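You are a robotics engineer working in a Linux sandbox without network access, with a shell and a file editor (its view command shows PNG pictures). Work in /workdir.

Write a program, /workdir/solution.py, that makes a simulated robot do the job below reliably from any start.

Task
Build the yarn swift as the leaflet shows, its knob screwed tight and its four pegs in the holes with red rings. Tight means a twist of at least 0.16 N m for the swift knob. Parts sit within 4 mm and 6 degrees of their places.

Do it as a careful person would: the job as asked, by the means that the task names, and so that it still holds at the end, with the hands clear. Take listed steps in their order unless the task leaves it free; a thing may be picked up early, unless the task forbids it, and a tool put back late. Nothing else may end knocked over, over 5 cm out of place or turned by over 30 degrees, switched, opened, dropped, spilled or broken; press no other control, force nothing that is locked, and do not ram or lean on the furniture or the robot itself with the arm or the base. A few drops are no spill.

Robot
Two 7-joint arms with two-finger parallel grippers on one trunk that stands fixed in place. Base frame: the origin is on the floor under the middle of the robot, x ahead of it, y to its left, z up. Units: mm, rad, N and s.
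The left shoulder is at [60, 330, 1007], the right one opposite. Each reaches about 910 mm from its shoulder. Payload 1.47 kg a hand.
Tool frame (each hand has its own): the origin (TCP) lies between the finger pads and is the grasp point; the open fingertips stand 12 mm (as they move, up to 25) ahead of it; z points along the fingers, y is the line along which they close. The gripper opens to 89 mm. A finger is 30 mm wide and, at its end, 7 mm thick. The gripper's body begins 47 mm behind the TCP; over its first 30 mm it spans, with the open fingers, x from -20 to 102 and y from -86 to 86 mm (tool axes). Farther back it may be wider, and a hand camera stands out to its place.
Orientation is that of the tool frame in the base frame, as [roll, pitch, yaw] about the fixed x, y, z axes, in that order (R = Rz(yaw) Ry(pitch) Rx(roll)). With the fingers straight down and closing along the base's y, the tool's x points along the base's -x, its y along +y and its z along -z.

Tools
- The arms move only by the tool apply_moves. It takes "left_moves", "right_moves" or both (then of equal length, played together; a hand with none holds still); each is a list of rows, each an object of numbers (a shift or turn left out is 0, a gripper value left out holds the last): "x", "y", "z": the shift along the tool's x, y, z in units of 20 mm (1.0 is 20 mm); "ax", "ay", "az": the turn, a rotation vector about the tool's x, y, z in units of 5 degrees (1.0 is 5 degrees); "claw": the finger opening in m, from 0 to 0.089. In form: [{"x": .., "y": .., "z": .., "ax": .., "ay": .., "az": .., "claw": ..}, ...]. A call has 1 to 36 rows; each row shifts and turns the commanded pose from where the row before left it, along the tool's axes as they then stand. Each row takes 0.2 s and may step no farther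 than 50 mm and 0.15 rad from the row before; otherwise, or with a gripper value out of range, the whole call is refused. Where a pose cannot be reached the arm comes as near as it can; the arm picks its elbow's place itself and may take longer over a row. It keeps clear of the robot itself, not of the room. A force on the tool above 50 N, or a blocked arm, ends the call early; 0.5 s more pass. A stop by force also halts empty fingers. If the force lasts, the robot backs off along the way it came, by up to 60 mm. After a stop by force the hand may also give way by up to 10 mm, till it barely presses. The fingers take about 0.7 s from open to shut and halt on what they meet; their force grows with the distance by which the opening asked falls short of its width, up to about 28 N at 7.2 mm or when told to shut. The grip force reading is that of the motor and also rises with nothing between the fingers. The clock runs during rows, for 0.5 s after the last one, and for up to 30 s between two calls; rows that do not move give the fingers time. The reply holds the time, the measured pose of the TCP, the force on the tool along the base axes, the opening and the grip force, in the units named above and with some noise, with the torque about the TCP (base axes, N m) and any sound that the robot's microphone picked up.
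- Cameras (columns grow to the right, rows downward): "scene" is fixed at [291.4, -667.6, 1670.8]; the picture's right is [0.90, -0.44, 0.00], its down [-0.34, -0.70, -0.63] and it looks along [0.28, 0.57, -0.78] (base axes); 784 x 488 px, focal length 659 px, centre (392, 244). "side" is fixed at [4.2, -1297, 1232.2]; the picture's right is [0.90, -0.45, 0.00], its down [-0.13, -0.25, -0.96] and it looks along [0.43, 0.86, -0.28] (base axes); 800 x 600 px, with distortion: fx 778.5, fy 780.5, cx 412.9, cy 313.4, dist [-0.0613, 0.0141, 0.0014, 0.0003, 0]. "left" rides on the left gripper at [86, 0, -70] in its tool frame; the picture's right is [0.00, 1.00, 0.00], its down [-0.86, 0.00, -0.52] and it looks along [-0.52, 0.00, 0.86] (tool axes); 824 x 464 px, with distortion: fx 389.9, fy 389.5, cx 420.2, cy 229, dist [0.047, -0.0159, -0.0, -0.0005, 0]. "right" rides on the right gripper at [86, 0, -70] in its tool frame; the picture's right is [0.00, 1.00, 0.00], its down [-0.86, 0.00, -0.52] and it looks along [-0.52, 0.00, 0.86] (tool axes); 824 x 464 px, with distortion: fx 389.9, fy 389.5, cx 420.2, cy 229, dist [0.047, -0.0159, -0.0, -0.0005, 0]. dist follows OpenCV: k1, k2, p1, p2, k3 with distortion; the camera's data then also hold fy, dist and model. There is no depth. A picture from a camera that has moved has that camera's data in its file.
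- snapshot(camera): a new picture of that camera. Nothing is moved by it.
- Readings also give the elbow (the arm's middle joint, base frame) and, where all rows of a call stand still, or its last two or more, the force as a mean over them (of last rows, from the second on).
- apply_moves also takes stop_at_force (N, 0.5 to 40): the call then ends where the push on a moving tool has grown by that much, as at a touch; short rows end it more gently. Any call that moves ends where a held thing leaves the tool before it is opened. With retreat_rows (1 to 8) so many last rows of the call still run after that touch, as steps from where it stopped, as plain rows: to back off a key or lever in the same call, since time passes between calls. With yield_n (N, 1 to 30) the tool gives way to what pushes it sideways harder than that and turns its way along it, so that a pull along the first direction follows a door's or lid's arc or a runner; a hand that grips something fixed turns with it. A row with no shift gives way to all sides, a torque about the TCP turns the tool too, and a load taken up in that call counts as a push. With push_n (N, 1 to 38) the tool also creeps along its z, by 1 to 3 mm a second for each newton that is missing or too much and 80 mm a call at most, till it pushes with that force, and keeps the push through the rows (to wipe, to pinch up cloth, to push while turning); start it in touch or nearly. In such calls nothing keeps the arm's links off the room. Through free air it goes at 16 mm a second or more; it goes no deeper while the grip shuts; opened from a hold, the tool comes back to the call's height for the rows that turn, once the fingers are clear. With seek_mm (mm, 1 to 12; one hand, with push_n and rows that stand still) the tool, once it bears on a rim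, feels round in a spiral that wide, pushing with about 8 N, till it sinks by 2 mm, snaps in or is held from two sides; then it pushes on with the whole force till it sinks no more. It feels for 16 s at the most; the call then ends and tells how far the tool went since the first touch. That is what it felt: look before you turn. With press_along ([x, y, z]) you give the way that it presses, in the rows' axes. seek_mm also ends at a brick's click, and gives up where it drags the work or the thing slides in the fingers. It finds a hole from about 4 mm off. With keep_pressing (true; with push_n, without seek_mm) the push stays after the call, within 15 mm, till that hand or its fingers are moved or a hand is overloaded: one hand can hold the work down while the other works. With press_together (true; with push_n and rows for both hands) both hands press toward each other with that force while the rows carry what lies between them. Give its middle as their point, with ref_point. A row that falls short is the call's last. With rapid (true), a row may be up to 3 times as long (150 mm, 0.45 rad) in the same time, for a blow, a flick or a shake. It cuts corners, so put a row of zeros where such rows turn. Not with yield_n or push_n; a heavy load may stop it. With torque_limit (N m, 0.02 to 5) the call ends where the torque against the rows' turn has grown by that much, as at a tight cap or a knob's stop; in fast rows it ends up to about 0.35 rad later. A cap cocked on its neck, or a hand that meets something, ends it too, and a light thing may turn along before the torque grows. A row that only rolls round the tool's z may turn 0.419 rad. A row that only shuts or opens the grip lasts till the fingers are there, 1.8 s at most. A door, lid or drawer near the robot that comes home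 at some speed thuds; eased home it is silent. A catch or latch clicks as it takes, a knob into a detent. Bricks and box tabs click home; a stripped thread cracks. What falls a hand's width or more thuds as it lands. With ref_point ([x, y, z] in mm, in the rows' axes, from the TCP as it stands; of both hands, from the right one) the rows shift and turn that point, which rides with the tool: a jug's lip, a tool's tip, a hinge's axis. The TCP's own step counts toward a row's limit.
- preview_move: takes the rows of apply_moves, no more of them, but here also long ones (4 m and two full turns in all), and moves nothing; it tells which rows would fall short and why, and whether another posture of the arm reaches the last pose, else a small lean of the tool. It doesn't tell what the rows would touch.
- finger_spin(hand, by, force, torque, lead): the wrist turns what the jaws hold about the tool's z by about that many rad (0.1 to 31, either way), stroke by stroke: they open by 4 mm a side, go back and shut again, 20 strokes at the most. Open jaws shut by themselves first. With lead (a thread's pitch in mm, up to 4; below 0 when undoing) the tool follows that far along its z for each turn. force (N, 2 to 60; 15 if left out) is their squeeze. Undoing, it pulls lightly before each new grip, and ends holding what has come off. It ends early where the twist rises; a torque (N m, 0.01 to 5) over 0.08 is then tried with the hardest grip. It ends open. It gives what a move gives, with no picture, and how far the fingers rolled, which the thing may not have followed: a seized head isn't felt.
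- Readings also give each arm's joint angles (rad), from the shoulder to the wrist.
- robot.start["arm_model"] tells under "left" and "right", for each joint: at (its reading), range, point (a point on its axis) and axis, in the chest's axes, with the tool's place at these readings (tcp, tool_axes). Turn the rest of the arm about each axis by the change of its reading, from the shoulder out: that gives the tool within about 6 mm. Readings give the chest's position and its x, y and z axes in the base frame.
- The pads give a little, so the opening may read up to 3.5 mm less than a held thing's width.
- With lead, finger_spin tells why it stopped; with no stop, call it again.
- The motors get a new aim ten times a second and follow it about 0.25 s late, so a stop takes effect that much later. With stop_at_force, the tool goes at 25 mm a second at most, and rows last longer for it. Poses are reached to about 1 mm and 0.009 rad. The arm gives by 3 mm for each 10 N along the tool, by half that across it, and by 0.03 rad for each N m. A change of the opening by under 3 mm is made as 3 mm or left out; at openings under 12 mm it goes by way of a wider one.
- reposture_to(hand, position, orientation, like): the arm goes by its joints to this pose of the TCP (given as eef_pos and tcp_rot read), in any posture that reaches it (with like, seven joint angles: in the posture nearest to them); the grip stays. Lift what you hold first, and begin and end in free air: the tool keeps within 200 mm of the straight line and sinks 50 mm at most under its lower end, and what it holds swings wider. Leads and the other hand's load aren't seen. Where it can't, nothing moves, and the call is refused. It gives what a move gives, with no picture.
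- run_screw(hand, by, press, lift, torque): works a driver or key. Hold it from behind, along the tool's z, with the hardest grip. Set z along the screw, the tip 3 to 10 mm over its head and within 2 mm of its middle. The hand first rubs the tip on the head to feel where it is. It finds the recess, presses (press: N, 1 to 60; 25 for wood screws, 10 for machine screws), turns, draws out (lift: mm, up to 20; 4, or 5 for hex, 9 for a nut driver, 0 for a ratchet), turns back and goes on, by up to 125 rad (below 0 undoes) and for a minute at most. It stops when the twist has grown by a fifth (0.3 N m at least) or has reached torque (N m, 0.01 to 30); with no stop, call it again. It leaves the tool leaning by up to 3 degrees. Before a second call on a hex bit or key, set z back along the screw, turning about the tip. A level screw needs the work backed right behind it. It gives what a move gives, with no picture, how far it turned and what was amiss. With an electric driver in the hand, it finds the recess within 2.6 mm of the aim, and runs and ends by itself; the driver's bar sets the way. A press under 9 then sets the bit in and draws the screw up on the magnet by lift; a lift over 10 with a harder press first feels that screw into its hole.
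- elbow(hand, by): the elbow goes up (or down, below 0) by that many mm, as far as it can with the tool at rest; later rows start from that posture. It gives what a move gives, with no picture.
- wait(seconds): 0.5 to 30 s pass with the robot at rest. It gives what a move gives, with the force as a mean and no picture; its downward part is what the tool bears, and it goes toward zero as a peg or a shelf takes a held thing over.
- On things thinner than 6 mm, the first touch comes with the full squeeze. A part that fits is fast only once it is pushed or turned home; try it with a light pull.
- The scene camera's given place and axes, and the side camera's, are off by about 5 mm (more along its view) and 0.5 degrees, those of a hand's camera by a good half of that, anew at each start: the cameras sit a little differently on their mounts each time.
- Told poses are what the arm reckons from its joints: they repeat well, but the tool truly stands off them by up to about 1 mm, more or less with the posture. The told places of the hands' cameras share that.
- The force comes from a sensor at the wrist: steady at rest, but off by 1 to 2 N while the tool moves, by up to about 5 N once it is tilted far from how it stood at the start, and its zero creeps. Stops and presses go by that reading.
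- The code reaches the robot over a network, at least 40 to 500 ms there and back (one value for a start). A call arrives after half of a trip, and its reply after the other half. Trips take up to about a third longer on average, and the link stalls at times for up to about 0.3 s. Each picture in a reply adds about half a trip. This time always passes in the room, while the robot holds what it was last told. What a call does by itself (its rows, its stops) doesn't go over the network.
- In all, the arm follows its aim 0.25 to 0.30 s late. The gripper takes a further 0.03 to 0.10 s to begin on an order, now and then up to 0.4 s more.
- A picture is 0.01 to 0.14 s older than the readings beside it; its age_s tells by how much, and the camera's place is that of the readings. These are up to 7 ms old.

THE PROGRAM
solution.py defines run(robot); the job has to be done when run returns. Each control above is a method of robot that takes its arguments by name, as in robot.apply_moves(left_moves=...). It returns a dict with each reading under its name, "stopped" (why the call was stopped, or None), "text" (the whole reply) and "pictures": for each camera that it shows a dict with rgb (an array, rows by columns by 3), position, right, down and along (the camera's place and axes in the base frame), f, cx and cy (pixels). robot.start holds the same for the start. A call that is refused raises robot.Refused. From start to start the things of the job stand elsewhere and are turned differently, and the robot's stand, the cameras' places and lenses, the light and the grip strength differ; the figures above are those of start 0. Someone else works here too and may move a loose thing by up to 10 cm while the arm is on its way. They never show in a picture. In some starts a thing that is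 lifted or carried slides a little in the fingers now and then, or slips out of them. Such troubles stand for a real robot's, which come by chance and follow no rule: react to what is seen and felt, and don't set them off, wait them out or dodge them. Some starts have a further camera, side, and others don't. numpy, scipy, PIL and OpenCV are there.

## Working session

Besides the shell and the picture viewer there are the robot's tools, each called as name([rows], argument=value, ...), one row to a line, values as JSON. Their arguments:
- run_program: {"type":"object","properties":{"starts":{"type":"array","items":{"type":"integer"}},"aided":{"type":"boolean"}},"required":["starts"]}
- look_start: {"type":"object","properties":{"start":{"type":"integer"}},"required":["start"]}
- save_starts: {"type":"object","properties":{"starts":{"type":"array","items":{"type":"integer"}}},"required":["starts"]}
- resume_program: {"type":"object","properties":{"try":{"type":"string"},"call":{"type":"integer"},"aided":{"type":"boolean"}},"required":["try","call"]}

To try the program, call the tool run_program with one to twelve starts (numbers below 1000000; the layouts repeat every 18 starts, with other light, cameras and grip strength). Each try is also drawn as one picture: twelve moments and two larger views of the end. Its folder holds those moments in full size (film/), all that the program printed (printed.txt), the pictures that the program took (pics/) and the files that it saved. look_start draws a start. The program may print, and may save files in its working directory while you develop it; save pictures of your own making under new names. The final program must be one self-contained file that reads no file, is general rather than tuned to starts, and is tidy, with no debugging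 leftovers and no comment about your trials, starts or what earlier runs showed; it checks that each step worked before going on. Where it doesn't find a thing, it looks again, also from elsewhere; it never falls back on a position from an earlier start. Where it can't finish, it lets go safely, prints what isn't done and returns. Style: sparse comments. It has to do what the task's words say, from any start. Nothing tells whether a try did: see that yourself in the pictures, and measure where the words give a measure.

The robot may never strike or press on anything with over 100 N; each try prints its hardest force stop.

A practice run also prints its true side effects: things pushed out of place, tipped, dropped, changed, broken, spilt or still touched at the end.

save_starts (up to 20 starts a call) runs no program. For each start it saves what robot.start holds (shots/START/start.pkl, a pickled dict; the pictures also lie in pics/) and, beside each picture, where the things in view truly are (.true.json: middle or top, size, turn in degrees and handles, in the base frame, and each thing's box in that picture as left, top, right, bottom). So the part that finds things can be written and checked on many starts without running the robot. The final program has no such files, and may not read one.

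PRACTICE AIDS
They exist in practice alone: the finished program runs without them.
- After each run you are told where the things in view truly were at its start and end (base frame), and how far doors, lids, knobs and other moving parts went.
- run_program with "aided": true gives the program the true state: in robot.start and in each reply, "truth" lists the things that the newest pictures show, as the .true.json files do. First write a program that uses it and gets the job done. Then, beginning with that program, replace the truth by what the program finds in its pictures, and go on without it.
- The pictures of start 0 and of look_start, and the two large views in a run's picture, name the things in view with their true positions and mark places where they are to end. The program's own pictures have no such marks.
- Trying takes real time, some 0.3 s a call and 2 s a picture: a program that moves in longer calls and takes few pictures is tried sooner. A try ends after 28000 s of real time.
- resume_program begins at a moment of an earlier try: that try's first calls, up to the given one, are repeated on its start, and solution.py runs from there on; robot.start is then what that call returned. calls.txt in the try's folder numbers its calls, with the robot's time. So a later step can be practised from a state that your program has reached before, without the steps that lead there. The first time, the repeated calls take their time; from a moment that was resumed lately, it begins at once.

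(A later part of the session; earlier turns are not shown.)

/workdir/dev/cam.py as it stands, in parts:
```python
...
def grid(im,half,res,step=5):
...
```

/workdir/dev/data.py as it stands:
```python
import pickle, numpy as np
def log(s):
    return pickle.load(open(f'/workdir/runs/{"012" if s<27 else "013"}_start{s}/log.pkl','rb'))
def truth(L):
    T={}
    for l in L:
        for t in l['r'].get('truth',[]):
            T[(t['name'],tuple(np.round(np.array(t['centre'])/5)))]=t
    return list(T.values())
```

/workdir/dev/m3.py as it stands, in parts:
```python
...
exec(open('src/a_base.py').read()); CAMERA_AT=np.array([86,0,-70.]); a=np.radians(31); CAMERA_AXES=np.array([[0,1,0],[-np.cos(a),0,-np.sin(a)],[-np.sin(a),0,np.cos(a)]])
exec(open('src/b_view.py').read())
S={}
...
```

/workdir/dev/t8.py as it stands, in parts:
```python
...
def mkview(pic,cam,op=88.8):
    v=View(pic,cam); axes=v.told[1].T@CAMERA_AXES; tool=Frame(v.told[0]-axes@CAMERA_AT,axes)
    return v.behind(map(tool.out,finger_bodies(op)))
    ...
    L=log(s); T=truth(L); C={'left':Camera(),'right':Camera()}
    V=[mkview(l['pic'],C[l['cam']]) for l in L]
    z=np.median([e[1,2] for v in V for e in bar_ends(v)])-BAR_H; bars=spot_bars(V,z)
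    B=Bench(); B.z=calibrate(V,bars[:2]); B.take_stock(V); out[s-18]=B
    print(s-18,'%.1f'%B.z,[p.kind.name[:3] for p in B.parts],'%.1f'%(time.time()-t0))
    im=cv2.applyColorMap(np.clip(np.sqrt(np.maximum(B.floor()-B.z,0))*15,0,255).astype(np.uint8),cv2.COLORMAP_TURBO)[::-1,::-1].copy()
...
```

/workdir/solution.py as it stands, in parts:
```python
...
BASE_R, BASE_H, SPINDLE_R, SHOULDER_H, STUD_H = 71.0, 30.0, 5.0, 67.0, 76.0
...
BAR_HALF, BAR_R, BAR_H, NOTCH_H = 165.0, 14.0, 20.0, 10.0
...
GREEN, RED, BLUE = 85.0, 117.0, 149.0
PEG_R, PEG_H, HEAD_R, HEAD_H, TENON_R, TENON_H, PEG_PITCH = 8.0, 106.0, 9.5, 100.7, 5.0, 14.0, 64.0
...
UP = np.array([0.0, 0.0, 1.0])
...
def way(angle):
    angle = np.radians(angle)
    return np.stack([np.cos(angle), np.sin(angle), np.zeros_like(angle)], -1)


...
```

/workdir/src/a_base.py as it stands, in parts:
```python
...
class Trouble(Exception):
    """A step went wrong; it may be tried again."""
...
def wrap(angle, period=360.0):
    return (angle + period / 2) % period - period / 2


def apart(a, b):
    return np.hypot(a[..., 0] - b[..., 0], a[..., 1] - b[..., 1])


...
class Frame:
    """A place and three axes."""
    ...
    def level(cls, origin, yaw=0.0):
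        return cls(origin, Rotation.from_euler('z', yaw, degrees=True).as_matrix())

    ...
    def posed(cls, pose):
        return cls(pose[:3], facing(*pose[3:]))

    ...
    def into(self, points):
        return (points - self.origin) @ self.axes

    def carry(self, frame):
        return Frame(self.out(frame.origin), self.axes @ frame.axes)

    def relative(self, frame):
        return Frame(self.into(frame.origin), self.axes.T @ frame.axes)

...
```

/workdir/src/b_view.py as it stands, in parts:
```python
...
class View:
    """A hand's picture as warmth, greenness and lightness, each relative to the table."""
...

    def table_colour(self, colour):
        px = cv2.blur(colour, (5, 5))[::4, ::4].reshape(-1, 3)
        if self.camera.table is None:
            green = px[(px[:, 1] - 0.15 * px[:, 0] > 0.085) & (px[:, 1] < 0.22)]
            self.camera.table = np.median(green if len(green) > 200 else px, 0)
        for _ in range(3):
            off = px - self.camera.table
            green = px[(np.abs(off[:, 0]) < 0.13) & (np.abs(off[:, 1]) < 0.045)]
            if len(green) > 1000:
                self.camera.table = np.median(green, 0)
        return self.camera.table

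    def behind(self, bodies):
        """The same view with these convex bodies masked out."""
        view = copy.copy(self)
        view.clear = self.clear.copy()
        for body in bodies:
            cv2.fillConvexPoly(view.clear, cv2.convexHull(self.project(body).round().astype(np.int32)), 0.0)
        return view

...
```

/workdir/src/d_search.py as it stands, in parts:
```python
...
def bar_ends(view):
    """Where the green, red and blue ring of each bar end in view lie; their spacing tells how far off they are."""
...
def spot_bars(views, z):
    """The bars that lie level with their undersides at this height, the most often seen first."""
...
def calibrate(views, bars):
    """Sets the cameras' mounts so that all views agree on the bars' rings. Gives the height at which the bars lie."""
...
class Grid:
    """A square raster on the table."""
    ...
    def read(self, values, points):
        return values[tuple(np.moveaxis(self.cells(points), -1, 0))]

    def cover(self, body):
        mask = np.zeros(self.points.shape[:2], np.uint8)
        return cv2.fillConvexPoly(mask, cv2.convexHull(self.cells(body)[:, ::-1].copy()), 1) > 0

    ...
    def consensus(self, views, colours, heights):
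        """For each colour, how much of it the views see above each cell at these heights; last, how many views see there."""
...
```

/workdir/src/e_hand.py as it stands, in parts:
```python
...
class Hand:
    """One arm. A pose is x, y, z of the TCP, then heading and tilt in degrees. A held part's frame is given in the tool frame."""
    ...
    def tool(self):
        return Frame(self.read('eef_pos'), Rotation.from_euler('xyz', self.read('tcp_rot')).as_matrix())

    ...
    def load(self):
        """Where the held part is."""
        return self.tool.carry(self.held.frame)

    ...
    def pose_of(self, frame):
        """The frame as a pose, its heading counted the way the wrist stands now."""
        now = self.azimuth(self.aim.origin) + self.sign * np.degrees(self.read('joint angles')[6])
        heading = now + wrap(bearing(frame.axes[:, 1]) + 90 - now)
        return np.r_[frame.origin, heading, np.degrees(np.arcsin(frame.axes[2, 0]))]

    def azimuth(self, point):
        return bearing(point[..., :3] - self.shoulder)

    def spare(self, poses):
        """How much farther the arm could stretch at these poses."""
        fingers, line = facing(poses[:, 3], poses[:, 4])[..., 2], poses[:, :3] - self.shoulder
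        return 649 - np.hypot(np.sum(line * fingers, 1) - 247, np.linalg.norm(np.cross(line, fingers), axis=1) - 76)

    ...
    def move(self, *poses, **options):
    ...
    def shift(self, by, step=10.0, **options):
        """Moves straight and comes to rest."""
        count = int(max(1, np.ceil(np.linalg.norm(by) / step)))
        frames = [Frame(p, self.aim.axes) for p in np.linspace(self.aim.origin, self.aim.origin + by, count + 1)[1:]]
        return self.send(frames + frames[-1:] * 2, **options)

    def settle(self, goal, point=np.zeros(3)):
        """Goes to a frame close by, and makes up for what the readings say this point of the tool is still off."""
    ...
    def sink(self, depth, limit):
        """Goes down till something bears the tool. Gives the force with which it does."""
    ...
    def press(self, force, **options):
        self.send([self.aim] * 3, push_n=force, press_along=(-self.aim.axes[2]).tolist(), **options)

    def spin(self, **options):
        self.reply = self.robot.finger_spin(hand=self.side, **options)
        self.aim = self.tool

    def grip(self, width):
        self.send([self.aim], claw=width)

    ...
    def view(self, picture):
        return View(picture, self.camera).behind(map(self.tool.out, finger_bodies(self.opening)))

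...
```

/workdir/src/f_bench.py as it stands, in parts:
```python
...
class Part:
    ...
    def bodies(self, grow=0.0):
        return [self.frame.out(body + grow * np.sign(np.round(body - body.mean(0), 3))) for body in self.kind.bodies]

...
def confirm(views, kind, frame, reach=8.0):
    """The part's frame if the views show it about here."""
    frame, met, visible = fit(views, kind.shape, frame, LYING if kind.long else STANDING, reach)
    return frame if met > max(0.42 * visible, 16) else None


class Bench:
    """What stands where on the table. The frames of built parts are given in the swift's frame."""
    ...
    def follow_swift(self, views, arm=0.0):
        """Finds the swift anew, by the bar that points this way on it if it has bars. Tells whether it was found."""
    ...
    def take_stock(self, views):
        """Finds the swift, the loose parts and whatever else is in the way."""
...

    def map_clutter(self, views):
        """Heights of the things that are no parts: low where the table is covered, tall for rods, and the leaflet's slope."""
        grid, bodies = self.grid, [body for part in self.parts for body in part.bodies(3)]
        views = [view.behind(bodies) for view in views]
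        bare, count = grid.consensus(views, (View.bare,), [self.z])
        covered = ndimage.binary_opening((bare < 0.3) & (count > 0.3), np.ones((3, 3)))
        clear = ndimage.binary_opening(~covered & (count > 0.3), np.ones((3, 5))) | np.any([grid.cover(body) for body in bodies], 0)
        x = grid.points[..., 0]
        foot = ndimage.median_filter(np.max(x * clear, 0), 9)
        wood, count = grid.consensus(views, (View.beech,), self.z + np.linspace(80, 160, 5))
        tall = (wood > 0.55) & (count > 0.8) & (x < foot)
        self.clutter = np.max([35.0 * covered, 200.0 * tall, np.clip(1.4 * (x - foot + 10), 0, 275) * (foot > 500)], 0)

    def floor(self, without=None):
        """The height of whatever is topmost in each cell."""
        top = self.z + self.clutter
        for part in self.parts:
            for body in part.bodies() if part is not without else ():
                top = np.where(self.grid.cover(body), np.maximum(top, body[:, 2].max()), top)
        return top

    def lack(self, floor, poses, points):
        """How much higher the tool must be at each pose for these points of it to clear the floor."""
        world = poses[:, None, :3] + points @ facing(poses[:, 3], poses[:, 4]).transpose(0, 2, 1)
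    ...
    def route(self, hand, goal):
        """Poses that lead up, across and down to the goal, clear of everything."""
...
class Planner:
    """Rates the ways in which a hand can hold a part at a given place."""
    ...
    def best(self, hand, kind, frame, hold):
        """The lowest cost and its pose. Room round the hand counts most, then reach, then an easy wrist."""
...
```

View /workdir/v/a.png

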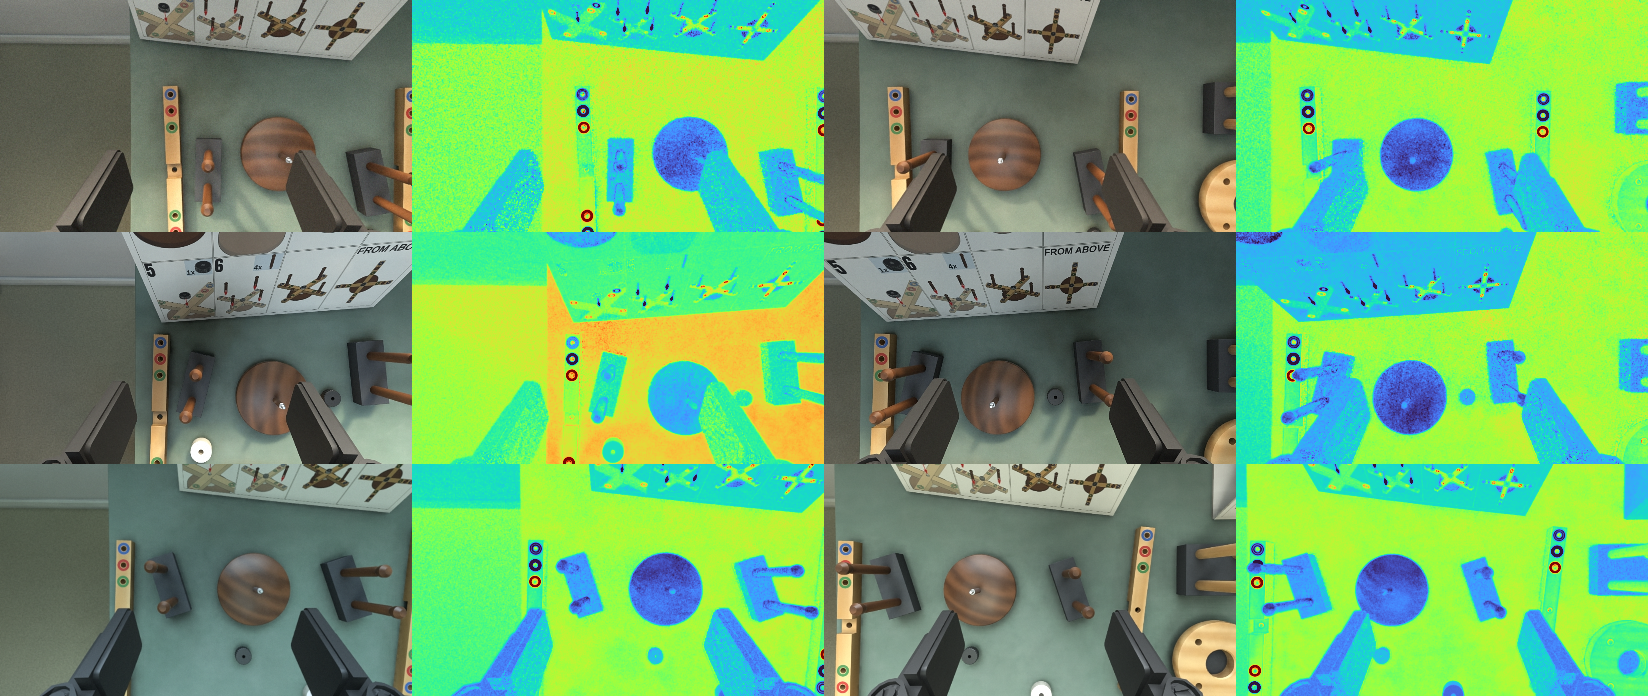

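```bash
cd /workdir; python3 - <<'EOF'
import re
p='src/b_view.py'; s=open(p).read()
a=s.index("    def table_colour"); b=s.index("    def behind")
s=s[:a]+'''    def table_colour(self, colour):
        """The table is the greenest large area; its colour is followed from picture to picture."""
        px = cv2.blur(colour, (7, 7))[::4, ::4].reshape(-1, 3)
        if self.camera.table is None:
            self.camera.table = np.median(px[px[:, 1] > np.percentile(px[:, 1], 70)], 0)
        for _ in range(3):
            off = px - self.camera.table
            green = px[(np.abs(off[:, 0]) < 0.15) & (off[:, 1] > -0.022) & (off[:, 1] < 0.045)]
            if len(green) > 1500:
                self.camera.table = np.median(green, 0)
        return self.camera.table

'''+s[b:]
open(p,'w').write(s)
p='src/f_bench.py'; s=open(p).read()
a=s.index("    def map_clutter"); b=s.index("    def floor(")
s=s[:a]+'''    def map_clutter(self, views):
        """Heights of the things that are no parts: low where the table is covered, tall for rods, and the leaflet's slope."""
        views = [view.behind(body for part in self.parts for body in part.bodies(2)) for view in views]
        bare, count = self.grid.consensus(views, (View.bare,), [self.z])
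        covered = ndimage.binary_opening((bare < 0.4) & (count > 0.3), np.ones((3, 3)))
        wood, count = self.grid.consensus(views, (View.beech,), self.z + np.linspace(80, 160, 5))
        depth, along, _ = np.moveaxis(self.leaflet(covered).into(self.grid.points), -1, 0)
        slope = np.clip(1.4 * (depth + 10), 0, 275) * (np.abs(along) < 230)
        self.clutter = np.maximum(covered * np.where((wood > 0.5) & (count > 0.8), 200, 35), slope)

    def leaflet(self, covered):
        """The leaflet's foot: a long straight edge beyond the swift, with bare table before it."""
        window, options = Grid((-120, -240), (121, 241), self.grid.step).points, []
        beyond = (self.grid.points[..., 0] > self.swift.origin[0]) & (np.abs(self.grid.points[..., 1] - self.swift.origin[1]) < 400)
        for yaw in np.arange(-24.0, 25, 2):
            depth, along, _ = np.moveaxis(Frame.level(np.zeros(3), yaw).into(window), -1, 0)
            kernel = np.sign(depth) * (np.abs(depth) < 24) * (np.abs(along) < 210)
            score = cv2.filter2D(covered.astype(np.float32), -1, kernel) * beyond
            options.append((score.max(), yaw, *self.grid.points.reshape(-1, 3)[score.argmax()]))
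        _, yaw, *foot = max(options)
        return Frame.level(foot, yaw)

'''+s[b:]
open(p,'w').write(s)
p='dev/t8.py'; s=open(p).read()
s=s.replace("V=[mkview(l['pic'],C[l['cam']]) for l in L]","V=[mkview(l['pic'],C[l['cam']]) for tag in ('inner','far','outer','cal') for l in L if l['tag'].startswith(tag)]")
s=s.replace("'%.1f'%(time.time()-t0))","len(V),C['left'].table*100,C['right'].table*100)")
open(p,'w').write(s)
EOF
python3 dev/t8.py
```

```text
0 721.1 ['low', 'upp', 'bea', 'kno', 'peg', 'peg', 'peg', 'peg', 'bas'] 12 [-22.   15.2 482.9] [ -6.7  13.2 484.3]
1 721.3 ['low', 'upp', 'bea', 'kno', 'peg', 'peg', 'peg', 'peg', 'bas'] 12 [ -8.   12.4 489.2] [ -5.4  12.8 474.8]
2 721.4 ['upp', 'low', 'bea', 'kno', 'peg', 'peg', 'peg', 'peg', 'bas'] 12 [ -1.3  15.5 456.9] [ -4.7  16.1 443.1]
3 720.4 ['low', 'upp', 'bea', 'kno', 'peg', 'peg', 'peg', 'peg', 'bas'] 12 [  0.8  11.  483.3] [  0.4  11.9 470.4]
4 720.8 ['low', 'upp', 'bea', 'kno', 'peg', 'peg', 'peg', 'peg', 'bas'] 12 [  4.6  11.7 484.6] [  5.   11.1 472.6]
5 720.8 ['low', 'upp', 'bea', 'kno', 'peg', 'peg', 'peg', 'peg', 'bas'] 12 [ -1.9  12.9 471. ] [ -6.7  12.5 466.6]
6 720.9 ['low', 'upp', 'bea', 'kno', 'peg', 'peg', 'peg', 'peg', 'bas'] 12 [ 10.   10.4 486.6] [  2.   12.1 479.1]
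7 719.7 ['upp', 'low', 'bea', 'kno', 'peg', 'peg', 'peg', 'peg', 'bas'] 12 [ -6.   11.9 468.2] [  0.3  11.8 479.2]
8 721.3 ['low', 'upp', 'bea', 'kno', 'peg', 'peg', 'peg', 'peg', 'bas'] 12 [  0.1  12.4 469. ] [ -2.   11.4 467.8]
9 720.8 ['low', 'upp', 'bea', 'kno', 'peg', 'peg', 'peg', 'peg', 'bas'] 12 [ -5.4  12.3 473.3] [ -0.5  12.8 476.6]
10 722.6 ['low', 'upp', 'bea', 'kno', 'peg', 'peg', 'peg', 'peg', 'bas'] 12 [ -2.3  12.9 479.1] [ -4.9  13.6 474.4]
11 721.1 ['upp', 'low', 'bea', 'kno', 'peg', 'peg', 'peg', 'peg', 'bas'] 12 [  0.9  12.6 455.3] [ -3.8  12.8 431.8]
12 721.2 ['low', 'upp', 'bea', 'kno', 'peg', 'peg', 'peg', 'peg', 'bas'] 12 [  2.5  11.3 491.8] [  1.6  11.5 484.3]
13 720.3 ['upp', 'low', 'bea', 'kno', 'peg', 'peg', 'peg', 'peg', 'bas'] 12 [-11.7  10.1 478.2] [-15.1  11.3 480.3]
14 720.4 ['low', 'upp', 'bea', 'kno', 'peg', 'peg', 'peg', 'peg', 'bas'] 12 [  1.9  12.5 479.7] [ 12.1  11.7 477.7]
15 721.2 ['low', 'upp', 'bea', 'kno', 'peg', 'peg', 'peg', 'peg', 'bas'] 12 [  7.3  12.8 464.5] [ -4.6  15.4 467.6]
16 721.2 ['upp', 'low', 'bea', 'kno', 'peg', 'peg', 'peg', 'peg', 'bas'] 12 [ -9.5  11.9 492.5] [ -9.5  12.3 477.2]
17 721.1 ['low', 'upp', 'bea', 'kno', 'peg', 'peg', 'peg', 'peg', 'bas'] 12 [  2.9  14.6 508. ] [ -0.7  15.5 481.7]
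```

View /workdir/v/a.png

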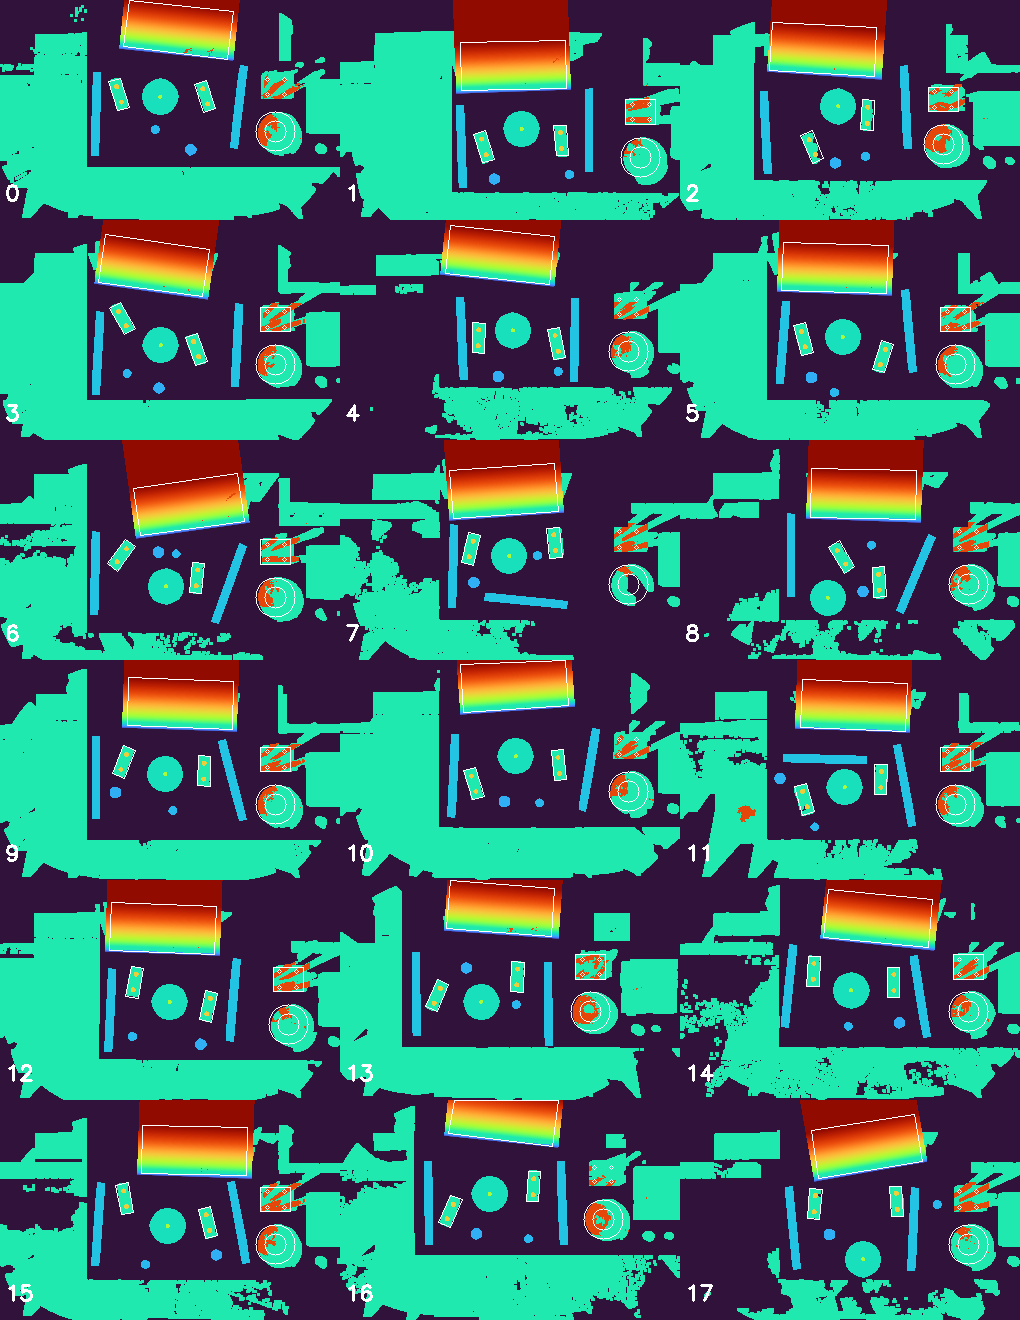

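```bash
cd /workdir; ls runs/012_start18 | head; python3 - <<'EOF'
import pickle,sys,numpy as np
sys.path.insert(0,'dev')
from data import *
np.set_printoptions(suppress=True,precision=0,linewidth=200)
for s in range(18,36):
    L=log(s); r=L[0]['r']
    print(s,np.array(r['left_eef_pos']),np.array(r['right_eef_pos']),np.degrees([r['left_joint angles'][6],r['right_joint angles'][6]]),[ (l['cam'][0],l['tag'],np.array(l['r'][l['cam']+'_eef_pos'])) for l in L if l['tag'].startswith('cal') and l['cam']+'_eef_pos' in l['r']][:4] if s<20 else '')
print([(l['cam'],l['tag']) for l in L])
EOF
grep -n "cal" -B8 -A6 runs/012_start18/*.py 2>/dev/null | tail -40
```

```text
calls.txt
film
film.png
log.pkl
pics
printed.txt
solution.py
18 [ 437.  152. 1014.] [ 441. -143. 1066.] [-152. -141.] []
19 [462.  21. 985.] [ 419. -331. 1030.] [-141. -147.] []
20 [ 438.  148. 1025.] [ 590. -250.  986.] [-152. -144.] 
21 [ 438.  252. 1007.] [ 417. -201. 1035.] [-145. -138.] 
22 [ 383.   83. 1073.] [ 405. -280. 1074.] [-142. -144.] 
23 [ 438.  150. 1013.] [ 555. -264.  982.] [-152. -144.] 
24 [ 434.  161. 1065.] [ 481. -265. 1025.] [-147. -155.] 
25 [ 439.  146. 1061.] [ 417. -202. 1024.] [-147. -138.] 
26 [ 442.  138. 1049.] [ 430. -281. 1018.] [-150. -135.] 
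27 [ 419.  196. 1059.] [ 462. -247. 1016.] [-155. -142.] 
28 [446. 121. 998.] [ 453. -258. 1008.] [-150. -142.] 
29 [494. 205. 972.] [ 582. -309. 1008.] [-137. -149.] 
30 [ 446.  126. 1005.] [ 470. -270. 1026.] [-151. -144.] 
31 [ 424.  184. 1028.] [ 445. -126.  992.] [-154. -151.] 
32 [ 462.  179. 1068.] [ 487. -274. 1011.] [-152. -149.] 
33 [ 443.  133. 1050.] [ 505. -188.  977.] [-149. -141.] 
34 [465. 169. 986.] [ 423. -188. 1058.] [-149. -139.] 
35 [ 388.   54. 1063.] [ 550. -372.  965.] [-141. -155.] 
[('left', 'start'), ('right', 'start'), ('left', 'outer'), ('right', 'outer'), ('left', 'inner'), ('left', 'far'), ('left', 'cal'), ('left', 'cal'), ('left', 'cal'), ('right', 'inner'), ('right', 'far'), ('right', 'cal'), ('right', 'cal'), ('right', 'cal')]
49-    for l in LOG: note(l['r'])
50-    for A,y,name in ((L,40,'lower swift arm'),(R,-150,'upper swift arm')):
51-        A.go([480,y,1020,0,20]); note(A.snap('inner'))
52-        A.go([660,y,1020,0,31]); note(A.snap('far'))
53-        c=np.array(T[name]['centre'])
54-        c[0]=min(c[0],600)
55-        for hd in (-100,0,100):
56-            az=np.degrees(np.arctan2(c[1]-330*A.sg,c[0]-60))
57:            A.go([c[0],c[1],950,hd+az,0]); A.snap('cal')
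58-        A.go([400,A.sg*480,1040,0,0])
59-    pickle.dump(LOG,open('log.pkl','wb'))
```

```bash
cd /workdir; cat > src/g_job.py <<'EOF'
LOOKOUTS = {'left': [(480, 40, 20), (660, 40, 31), (540, 270, 31)], 'right': [(480, -150, 20), (660, -150, 31), (540, -370, 31)]}
STEPS = (RING, LOWER, UPPER, KNOB, PEG, PEG, PEG, PEG)
KNOB_TORQUE = 0.25


def raised(pose, by):
    return pose + np.r_[0, 0, by, 0, 0]


class Job:
    def __init__(self, robot):
        self.hands = [Hand(robot, 'left'), Hand(robot, 'right')]
        self.bench = Bench()

    def travel(self, hand, goal, **options):
        for _ in range(3):
            poses = self.bench.route(hand, goal) if self.bench.clutter is not None else [goal]
            if not hand.move(*poses, **options):
                return
            self.check_grip(hand)
        raise Trouble(f'the {hand.side} hand does not get through')

    def park(self, hand):
        pose = np.array([400, 480 * hand.sign, 1040, 0, 0])
        if np.linalg.norm(hand.pose - pose) > 10:
            self.travel(hand, pose)

    def check_grip(self, hand):
        if hand.held and abs(hand.opening - hand.held.kind.width + 1) > 4:
            name, hand.held = hand.held.kind.name, None
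            raise Trouble(f'the {name} is not in the fingers')

    def look(self, hand):
        view = hand.look()
        self.check_grip(hand)
        return view.behind(hand.held.on(hand.tool).bodies(1.5)) if hand.held else view

    def tour(self, stops):
        """Each hand in turn looks from its stops while the other one waits aside."""
        views = []
        for hand in self.hands:
            self.park(hand)
        for hand in self.hands:
            for pose in stops(hand):
                self.travel(hand, np.array(pose, float), claw=None if hand.held else 89)
                views.append(self.look(hand))
            self.park(hand)
        return views

    def survey(self):
        views = self.tour(lambda hand: [(x, y, 1020, 0, tilt) for x, y, tilt in LOOKOUTS[hand.side]])
        if self.bench.z is None:
            heights = [end[1, 2] for view in views for end in bar_ends(view)]
            bars = spot_bars(views, np.median(heights) - BAR_H)[:2] if heights else []
            if not bars:
                raise Trouble("the swift's arms are not seen")

            def turns(hand):
                middle = min((bar.origin for bar in bars), key=lambda p: apart(p, hand.shoulder))
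                spot = hand.shoulder + way(hand.azimuth(middle)) * np.clip(apart(middle, hand.shoulder), 380, 550)
                return [(*spot[:2], middle[2] + 230, hand.azimuth(middle) + turn, 0) for turn in (-100, 0, 100)]
            views += self.tour(turns)
            self.bench.z = calibrate(views, bars)
        self.bench.take_stock(views)

    def cross_yaw(self):
        """The turn of the cross that keeps it farthest from the loose pegs, the knob and the leaflet, with its holes in reach."""
        bench, planner = self.bench, Planner(self.bench)
        tall = bench.floor() > bench.z + LOWER.seat - 6
        for part in bench.loose:
            tall |= bench.grid.cover(part.bodies()[0]) & (part.kind is KNOB)
        room = ndimage.distance_transform_edt(~tall) * bench.grid.step

        def cost(yaw):
            arms = [Frame.level(bench.swift.origin, yaw + turn) for turn in (0, 90, 180, 270)]
            gap = min(bench.grid.read(room, arm.out(LOWER.bodies[0][LOWER.bodies[0][:, 0] > 70])).min() for arm in arms)
            holes = [arm.carry(Frame([RED, 0, PEG.seat])) for arm in arms]
            return 600 / (gap + 4) + sum(min(planner.best(hand, PEG, hole, PEG.hold(tilt))[0] for hand in self.hands for tilt in PEG.tilts) for hole in holes)
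        return min(np.arange(0.0, 90, 5), key=cost)

    def seats(self, kind):
        """Where on the swift a part of this kind may go."""
        if kind is PEG:
            return self.bench.holes()
        if kind is LOWER:
            self.bench.swift = Frame.level(self.bench.swift.origin, self.cross_yaw())
            return [Frame.level(UP * kind.seat, turn) for turn in (0, 90)]
        return [Frame.level(UP * kind.seat, 90 + self.bench.built[-1].frame.yaw)]

    def choose(self, kind):
        """A loose part, and the hand and the pose that suit both its place now and its seat."""
        bench = self.bench
        parts, seats = [part for part in bench.loose if part.kind is kind], self.seats(kind)
        if not parts:
            raise Trouble(f'no {kind.name} is seen lying about')
        ways, planner = list(itertools.product(self.hands, map(kind.hold, kind.tilts))), Planner(bench)
        puts = np.array([[planner.best(hand, kind, bench.swift.carry(seat), hold)[0] for hand, hold in ways] for seat in seats])
        picks = [[planner.best(hand, kind, part.frame, hold) for hand, hold in ways] for part in parts for planner in [Planner(bench, part)]]
        costs = np.array([[cost for cost, _ in row] for row in picks])[:, None] + puts
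        pairs = zip(*linear_sum_assignment(costs.min(2)))
        i, j = min(pairs, key=lambda pair: costs[pair].min() + apart(parts[pair[0]].frame.origin, bench.swift.origin) / 8)
        k = costs[i, j].argmin()
        if costs[i, j, k] > 1000:
            raise Trouble(f'the {kind.name} or its seat is out of reach')
        return parts[i], *ways[k], picks[i][k][1], seats[j]

    def pick(self, hand, part, hold, pose):
        kind = part.kind
        for other in self.hands:
            if other is not hand:
                self.park(other)
        self.travel(hand, raised(pose, 80), claw=kind.width + 2 * GAP)
        frame = confirm([self.look(hand)], kind, part.frame)
        if not frame:
            raise Trouble(f'the {kind.name} is not where it was')
        part.frame = Frame.level(frame.origin, pose[3] + wrap(frame.yaw - pose[3], 180) * kind.long)
        goal = part.frame.carry(hold)
        hand.settle(Frame(goal.origin + UP * 40, goal.axes))
        if hand.sink(40, 6) > 2.5:
            hand.shift(UP * 50)
            raise Trouble(f'the fingers meet something beside the {kind.name}')
        hand.grip(0)
        held = hand.tool.relative(part.frame)
        hand.held = Part(kind, Frame(held.origin * [1, 0, 1], hold.axes.T))
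        self.check_grip(hand)
        self.bench.loose.remove(part)
        hand.shift(UP * 30, 5)
        self.check_grip(hand)

    def present(self, hand, seat, above):
        """Brings the held part to this height over its seat, as the camera sees both from there."""
        bench, kind = self.bench, hand.held.kind
        hold = hand.held.frame.relative(Frame(np.zeros(3)))
        cost, pose = Planner(bench).best(hand, kind, bench.swift.carry(seat), hold)
        if cost > 1000:
            raise Trouble(f'the seat of the {kind.name} is out of reach')
        for _ in range(3):
            self.travel(hand, raised(pose, above + 20))
            before = bench.swift.carry(seat)
            if not bench.follow_swift([self.look(hand)], seat.yaw if kind is PEG else bench.built[-1].frame.yaw):
                raise Trouble('the swift is not where it was')
            frame = bench.swift.carry(seat)
            goal = Frame.level(frame.origin, pose[3] + wrap(frame.yaw - pose[3], 180) * kind.long)
            if apart(frame.origin, before.origin) < 12:
                return Frame(goal.origin + UP * above, goal.axes).carry(hold)
            pose = hand.pose_of(goal.carry(hold))
        raise Trouble('the swift does not stay put')

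    def thread(self, hand, seat):
        """Lowers a ring or a bar down the spindle, feeling for the way wherever it catches."""
        bench = self.bench
        hand.settle(self.present(hand, seat, STUD_H + 8 - seat.origin[2]), hand.held.frame.origin)
        for _ in range(4):
            push = hand.sink(hand.load.origin[2] - bench.z - seat.origin[2] + 4, 4)
            self.check_grip(hand)
            height = hand.load.origin[2] - bench.z
            if height < seat.origin[2] + 3:
                return
            if height + NOTCH_H * (hand.held.kind is UPPER) > SHOULDER_H - 3:
                hand.press(6, seek_mm=3)
            else:
                hand.press(10)
        raise Trouble(f'the {hand.held.kind.name} does not go down the spindle')

    def screw(self, hand, seat):
        """Sets the knob on the stud and turns it tight."""
        bench = self.bench
        hand.settle(self.present(hand, seat, STUD_H + 8 - seat.origin[2]), hand.held.frame.origin)
        hand.sink(16, 4)
        hand.press(6, seek_mm=3)
        self.check_grip(hand)
        if hand.load.origin[2] - bench.z > STUD_H - 1.2:
            raise Trouble('the knob does not go onto the stud')
        pose, hand.held = hand.pose, None
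        for _ in range(10):
            hand.spin(by=2 * np.pi, force=15, torque=KNOB_TORQUE, lead=1)
            if 'twist' in (hand.reply['stopped'] or ''):
                return
            hand.move([*pose[:2], hand.aim.origin[2], pose[3], 0])
        raise Trouble('the knob does not come tight')

    def plug(self, hand, seat):
        """Lands the peg's tenon just outside the hole and slides it inward till it drops in."""
        bench, tip = self.bench, hand.held.frame.origin
        for across in (0, 2, -2, 0, 3.5, -3.5):
            goal = self.present(hand, seat, TENON_H + 6)
            hole = bench.swift.carry(seat).carry(Frame(UP * TENON_H))
            hand.settle(Frame(goal.origin + hole.axes @ [3, across, 0], goal.axes), tip)
            free = hand.force

            def felt():
                self.check_grip(hand)
                return hole.into(hand.load.origin), (hand.force - free) @ hole.axes
            hand.shift(-UP * 8.5, 2, stop_at_force=6)
            while felt()[1][2] < 1.2 and felt()[0][2] > -10:
                hand.shift(-UP * 0.8)
            while felt()[1][2] > 0.9 and felt()[1][0] < 3.5 and felt()[0][0] > -3.5:
                hand.shift(hole.axes @ [-0.7, 0, 0])
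            hand.sink(felt()[0][2] + TENON_H + 5, 4)
            if felt()[0][2] < 1.5 - TENON_H:
                hand.shift(UP * max(0, -1 - TENON_H - felt()[0][2]))
                return
            hand.shift(UP * 20, 4)
        raise Trouble('the peg does not go into its hole')

    def let_go(self, hand, kind):
        hand.held = None
        hand.grip(kind.width + 2 * GAP)
        hand.shift(UP * 70)

    def add(self, kind):
        """Puts the next part on the swift and looks that it sits."""
        bench, hand = self.bench, next((hand for hand in self.hands if hand.held), None)
        if hand:
            hold, planner = hand.held.frame.relative(Frame(np.zeros(3))), Planner(bench)
            seat = min(self.seats(kind), key=lambda seat: planner.best(hand, kind, bench.swift.carry(seat), hold)[0])
        else:
            part, hand, hold, pose, seat = self.choose(kind)
            self.pick(hand, part, hold, pose)
        {KNOB: self.screw, PEG: self.plug}.get(kind, self.thread)(hand, seat)
        self.let_go(hand, kind)
        bench.built.append(Part(kind, seat))
        view = self.look(hand)
        if not (bench.follow_swift([view], seat.yaw) and confirm([view], kind, bench.swift.carry(seat), 4)):
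            print(f'The {kind.name} is not seen in its seat.')

    def build(self):
        troubles, known = 0, False
        while len(self.bench.built) <= len(STEPS):
            try:
                if not known:
                    self.survey()
                known = True
                self.add(STEPS[len(self.bench.built) - 1])
            except Trouble as trouble:
                print(f'Trouble: {trouble}.')
                troubles, known = troubles + 1, False
                if troubles > 3:
                    break
        for hand in self.hands:
            self.park(hand)


def run(robot):
    Job(robot).build()
EOF
cat > dev/t10.py <<'EOF'
import sys,glob,pickle
for f in sorted(glob.glob('src/[a-g]_*.py')): exec(open(f).read())
np.set_printoptions(suppress=True,precision=0,linewidth=200)
D=pickle.load(open('dev/benches.pkl','rb')); K={k.name:k for k in STEPS}
class Rob: start=pickle.load(open('shots/0/start.pkl','rb'))
import time
for s,(z,o,cl,loose) in D.items():
    t0=time.time(); J=Job(Rob); B=J.bench; B.z=z; B.swift=Frame(o); B.clutter=cl; B.loose=[Part(K[n],Frame.level(p,y)) for n,p,y in loose]
    out=f'{s}: '
    for kind in STEPS:
        part,hand,hold,pose,seat=J.choose(kind)
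        c1,_=Planner(B,part).best(hand,kind,part.frame,hold); B.loose.remove(part)
        c2,put=Planner(B).best(hand,kind,B.swift.carry(seat),hold)
        hand.reply=dict(hand.reply); hand.reply[hand.side+'_joint angles']=[0]*6+[hand.sign*np.radians(pose[3]-hand.azimuth(pose))]; hand.reply[hand.side+'_opening']=kind.width
        hand.aim=Frame.posed(raised(pose,30)); hand.held=Part(kind,hold.relative(Frame(np.zeros(3))))
        R=np.array(B.route(hand,raised(put,40))); hand.held=None
        B.built.append(Part(kind,seat))
        if kind is LOWER: out+='yaw%d '%B.swift.yaw
        out+='%s%s t%d %.0f/%.0f%s | '%(kind.name[0],hand.side[0].upper(),round(pose[4]),c1,c2,' REACH%.0f@%.0f'%(hand.spare(R).min(),R[:,2].max()) if hand.spare(R).min()<3 else '')
    print(out,'%.1fs'%(time.time()-t0))
EOF
python3 dev/t10.py
```

```text
0: bR t0 0/1 | yaw40 lL t0 87/1 | uR t0 1/5 | kR t0 1/1 | pL t0 0/0 | pR t0 0/0 | pR t10 1/2 | pL t20 2/2 |  1.2s
1: bL t0 1/1 | yaw50 lL t0 87/1 | uR t0 0/11 | kL t0 3/1 | pR t0 0/0 | pR t0 0/0 | pR t0 1/0 | pR t0 1/0 |  1.1s
2: bL t0 1/1 | yaw35 lL t0 5/1 | uR t0 0/11 | kR t0 0/1 | pR t0 0/0 | pL t10 1/4 | pL t0 1/0 | pL t0 0/0 |  1.1s
3: bR t0 0/1 | yaw25 lL t0 27/1 | uR t0 1/5 | kL t0 1/1 | pR t0 2/0 | pL t0 0/0 | pR t0 0/0 | pL t0 0/1 |  1.2s
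4: bR t0 0/1 | yaw50 lL t0 87/1 | uR t0 87/11 | kR t0 11/1 | pL t0 0/0 | pR t0 0/0 | pR t0 0/0 | pR t10 2/1 |  1.1s
5: bL t0 0/1 | yaw35 lL t0 2/1 | uR t0 1/11 | kR t0 2/1 | pR t0 1/0 | pL t0 0/0 | pR t0 0/0 | pL t10 1/1 |  1.1s
6: bL t0 1/1 | yaw50 lL t0 87/1 | uR t0 0/11 | kR t0 1/1 | pR t0 0/0 | pL t10 4/1 | pL t0 0/0 | pL t0 0/0 |  1.2s
7: bR t0 1/1 | yaw45 lL t0 5/1 | uR t0 0/11 | kR t0 28/1 | pL t0 1/0 | pL t0 0/2 | pR t0 0/0 | pR t0 0/0 |  1.2s
8: bR t0 1/1 | yaw25 lL t0 0/1 | uR t0 0/11 | kR t0 0/1 | pR t0 0/0 | pL t0 0/0 | pR t0 0/0 | pR t0 0/0 |  1.1s
9: bR t0 1/1 | yaw40 lL t0 87/1 | uR t0 0/11 | kL t0 0/1 | pR t0 0/0 | pR t0 0/0 | pL t0 0/0 | pL t10 1/1 |  1.2s
10: bR t0 0/1 | yaw45 lR t0 4/1 | uR t0 0/12 | kR t0 0/1 | pR t0 0/0 | pR t0 0/0 | pR t10 1/1 | pR t20 3/2 |  1.2s
11: bL t0 1/1 | yaw70 lL t0 1/1 | uR t0 1/11 | kL t0 2/1 | pR t0 1/0 | pR t0 0/0 | pL t0 0/0 | pR t0 0/0 |  1.1s
12: bL t0 1/1 | yaw25 lL t10 28/2 | uR t0 1/11 | kL t0 0/1 | pL t0 0/0 | pR t0 0/0 | pL t0 1/0 | pR t10 5/1 |  1.2s
13: bL t0 1/1 | yaw55 lL t0 87/1 | uR t0 0/11 | kR t0 2/1 | pR t0 0/0 | pL t0 1/0 | pL t0 0/0 | pR t0 1/0 |  1.1s
14: bR t0 0/1 | yaw40 lL t0 87/1 | uR t0 0/5 | kR t0 1/1 | pL t0 0/0 | pR t0 0/0 | pR t0 0/0 | pL t20 3/2 |  1.1s
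15: bR t0 1/1 | yaw40 lL t0 27/0 | uR t0 2/11 | kR t0 0/1 | pR t0 0/0 | pR t0 0/0 | pL t0 0/0 | pL t0 0/0 |  1.1s
16: bL t10 1/2 | yaw55 lL t0 27/0 | uR t0 1/11 | kR t0 0/3 | pR t0 0/0 | pL t10 1/2 | pL t0 0/0 | pR t20 2/3 |  1.1s
17: bL t0 0/1 | yaw35 lL t0 0/1 | uR t10 28/13 | kR t0 6/1 | pR t0 0/0 | pL t0 0/0 | pR t0 0/0 | pL t0 0/0 |  1.1s
```

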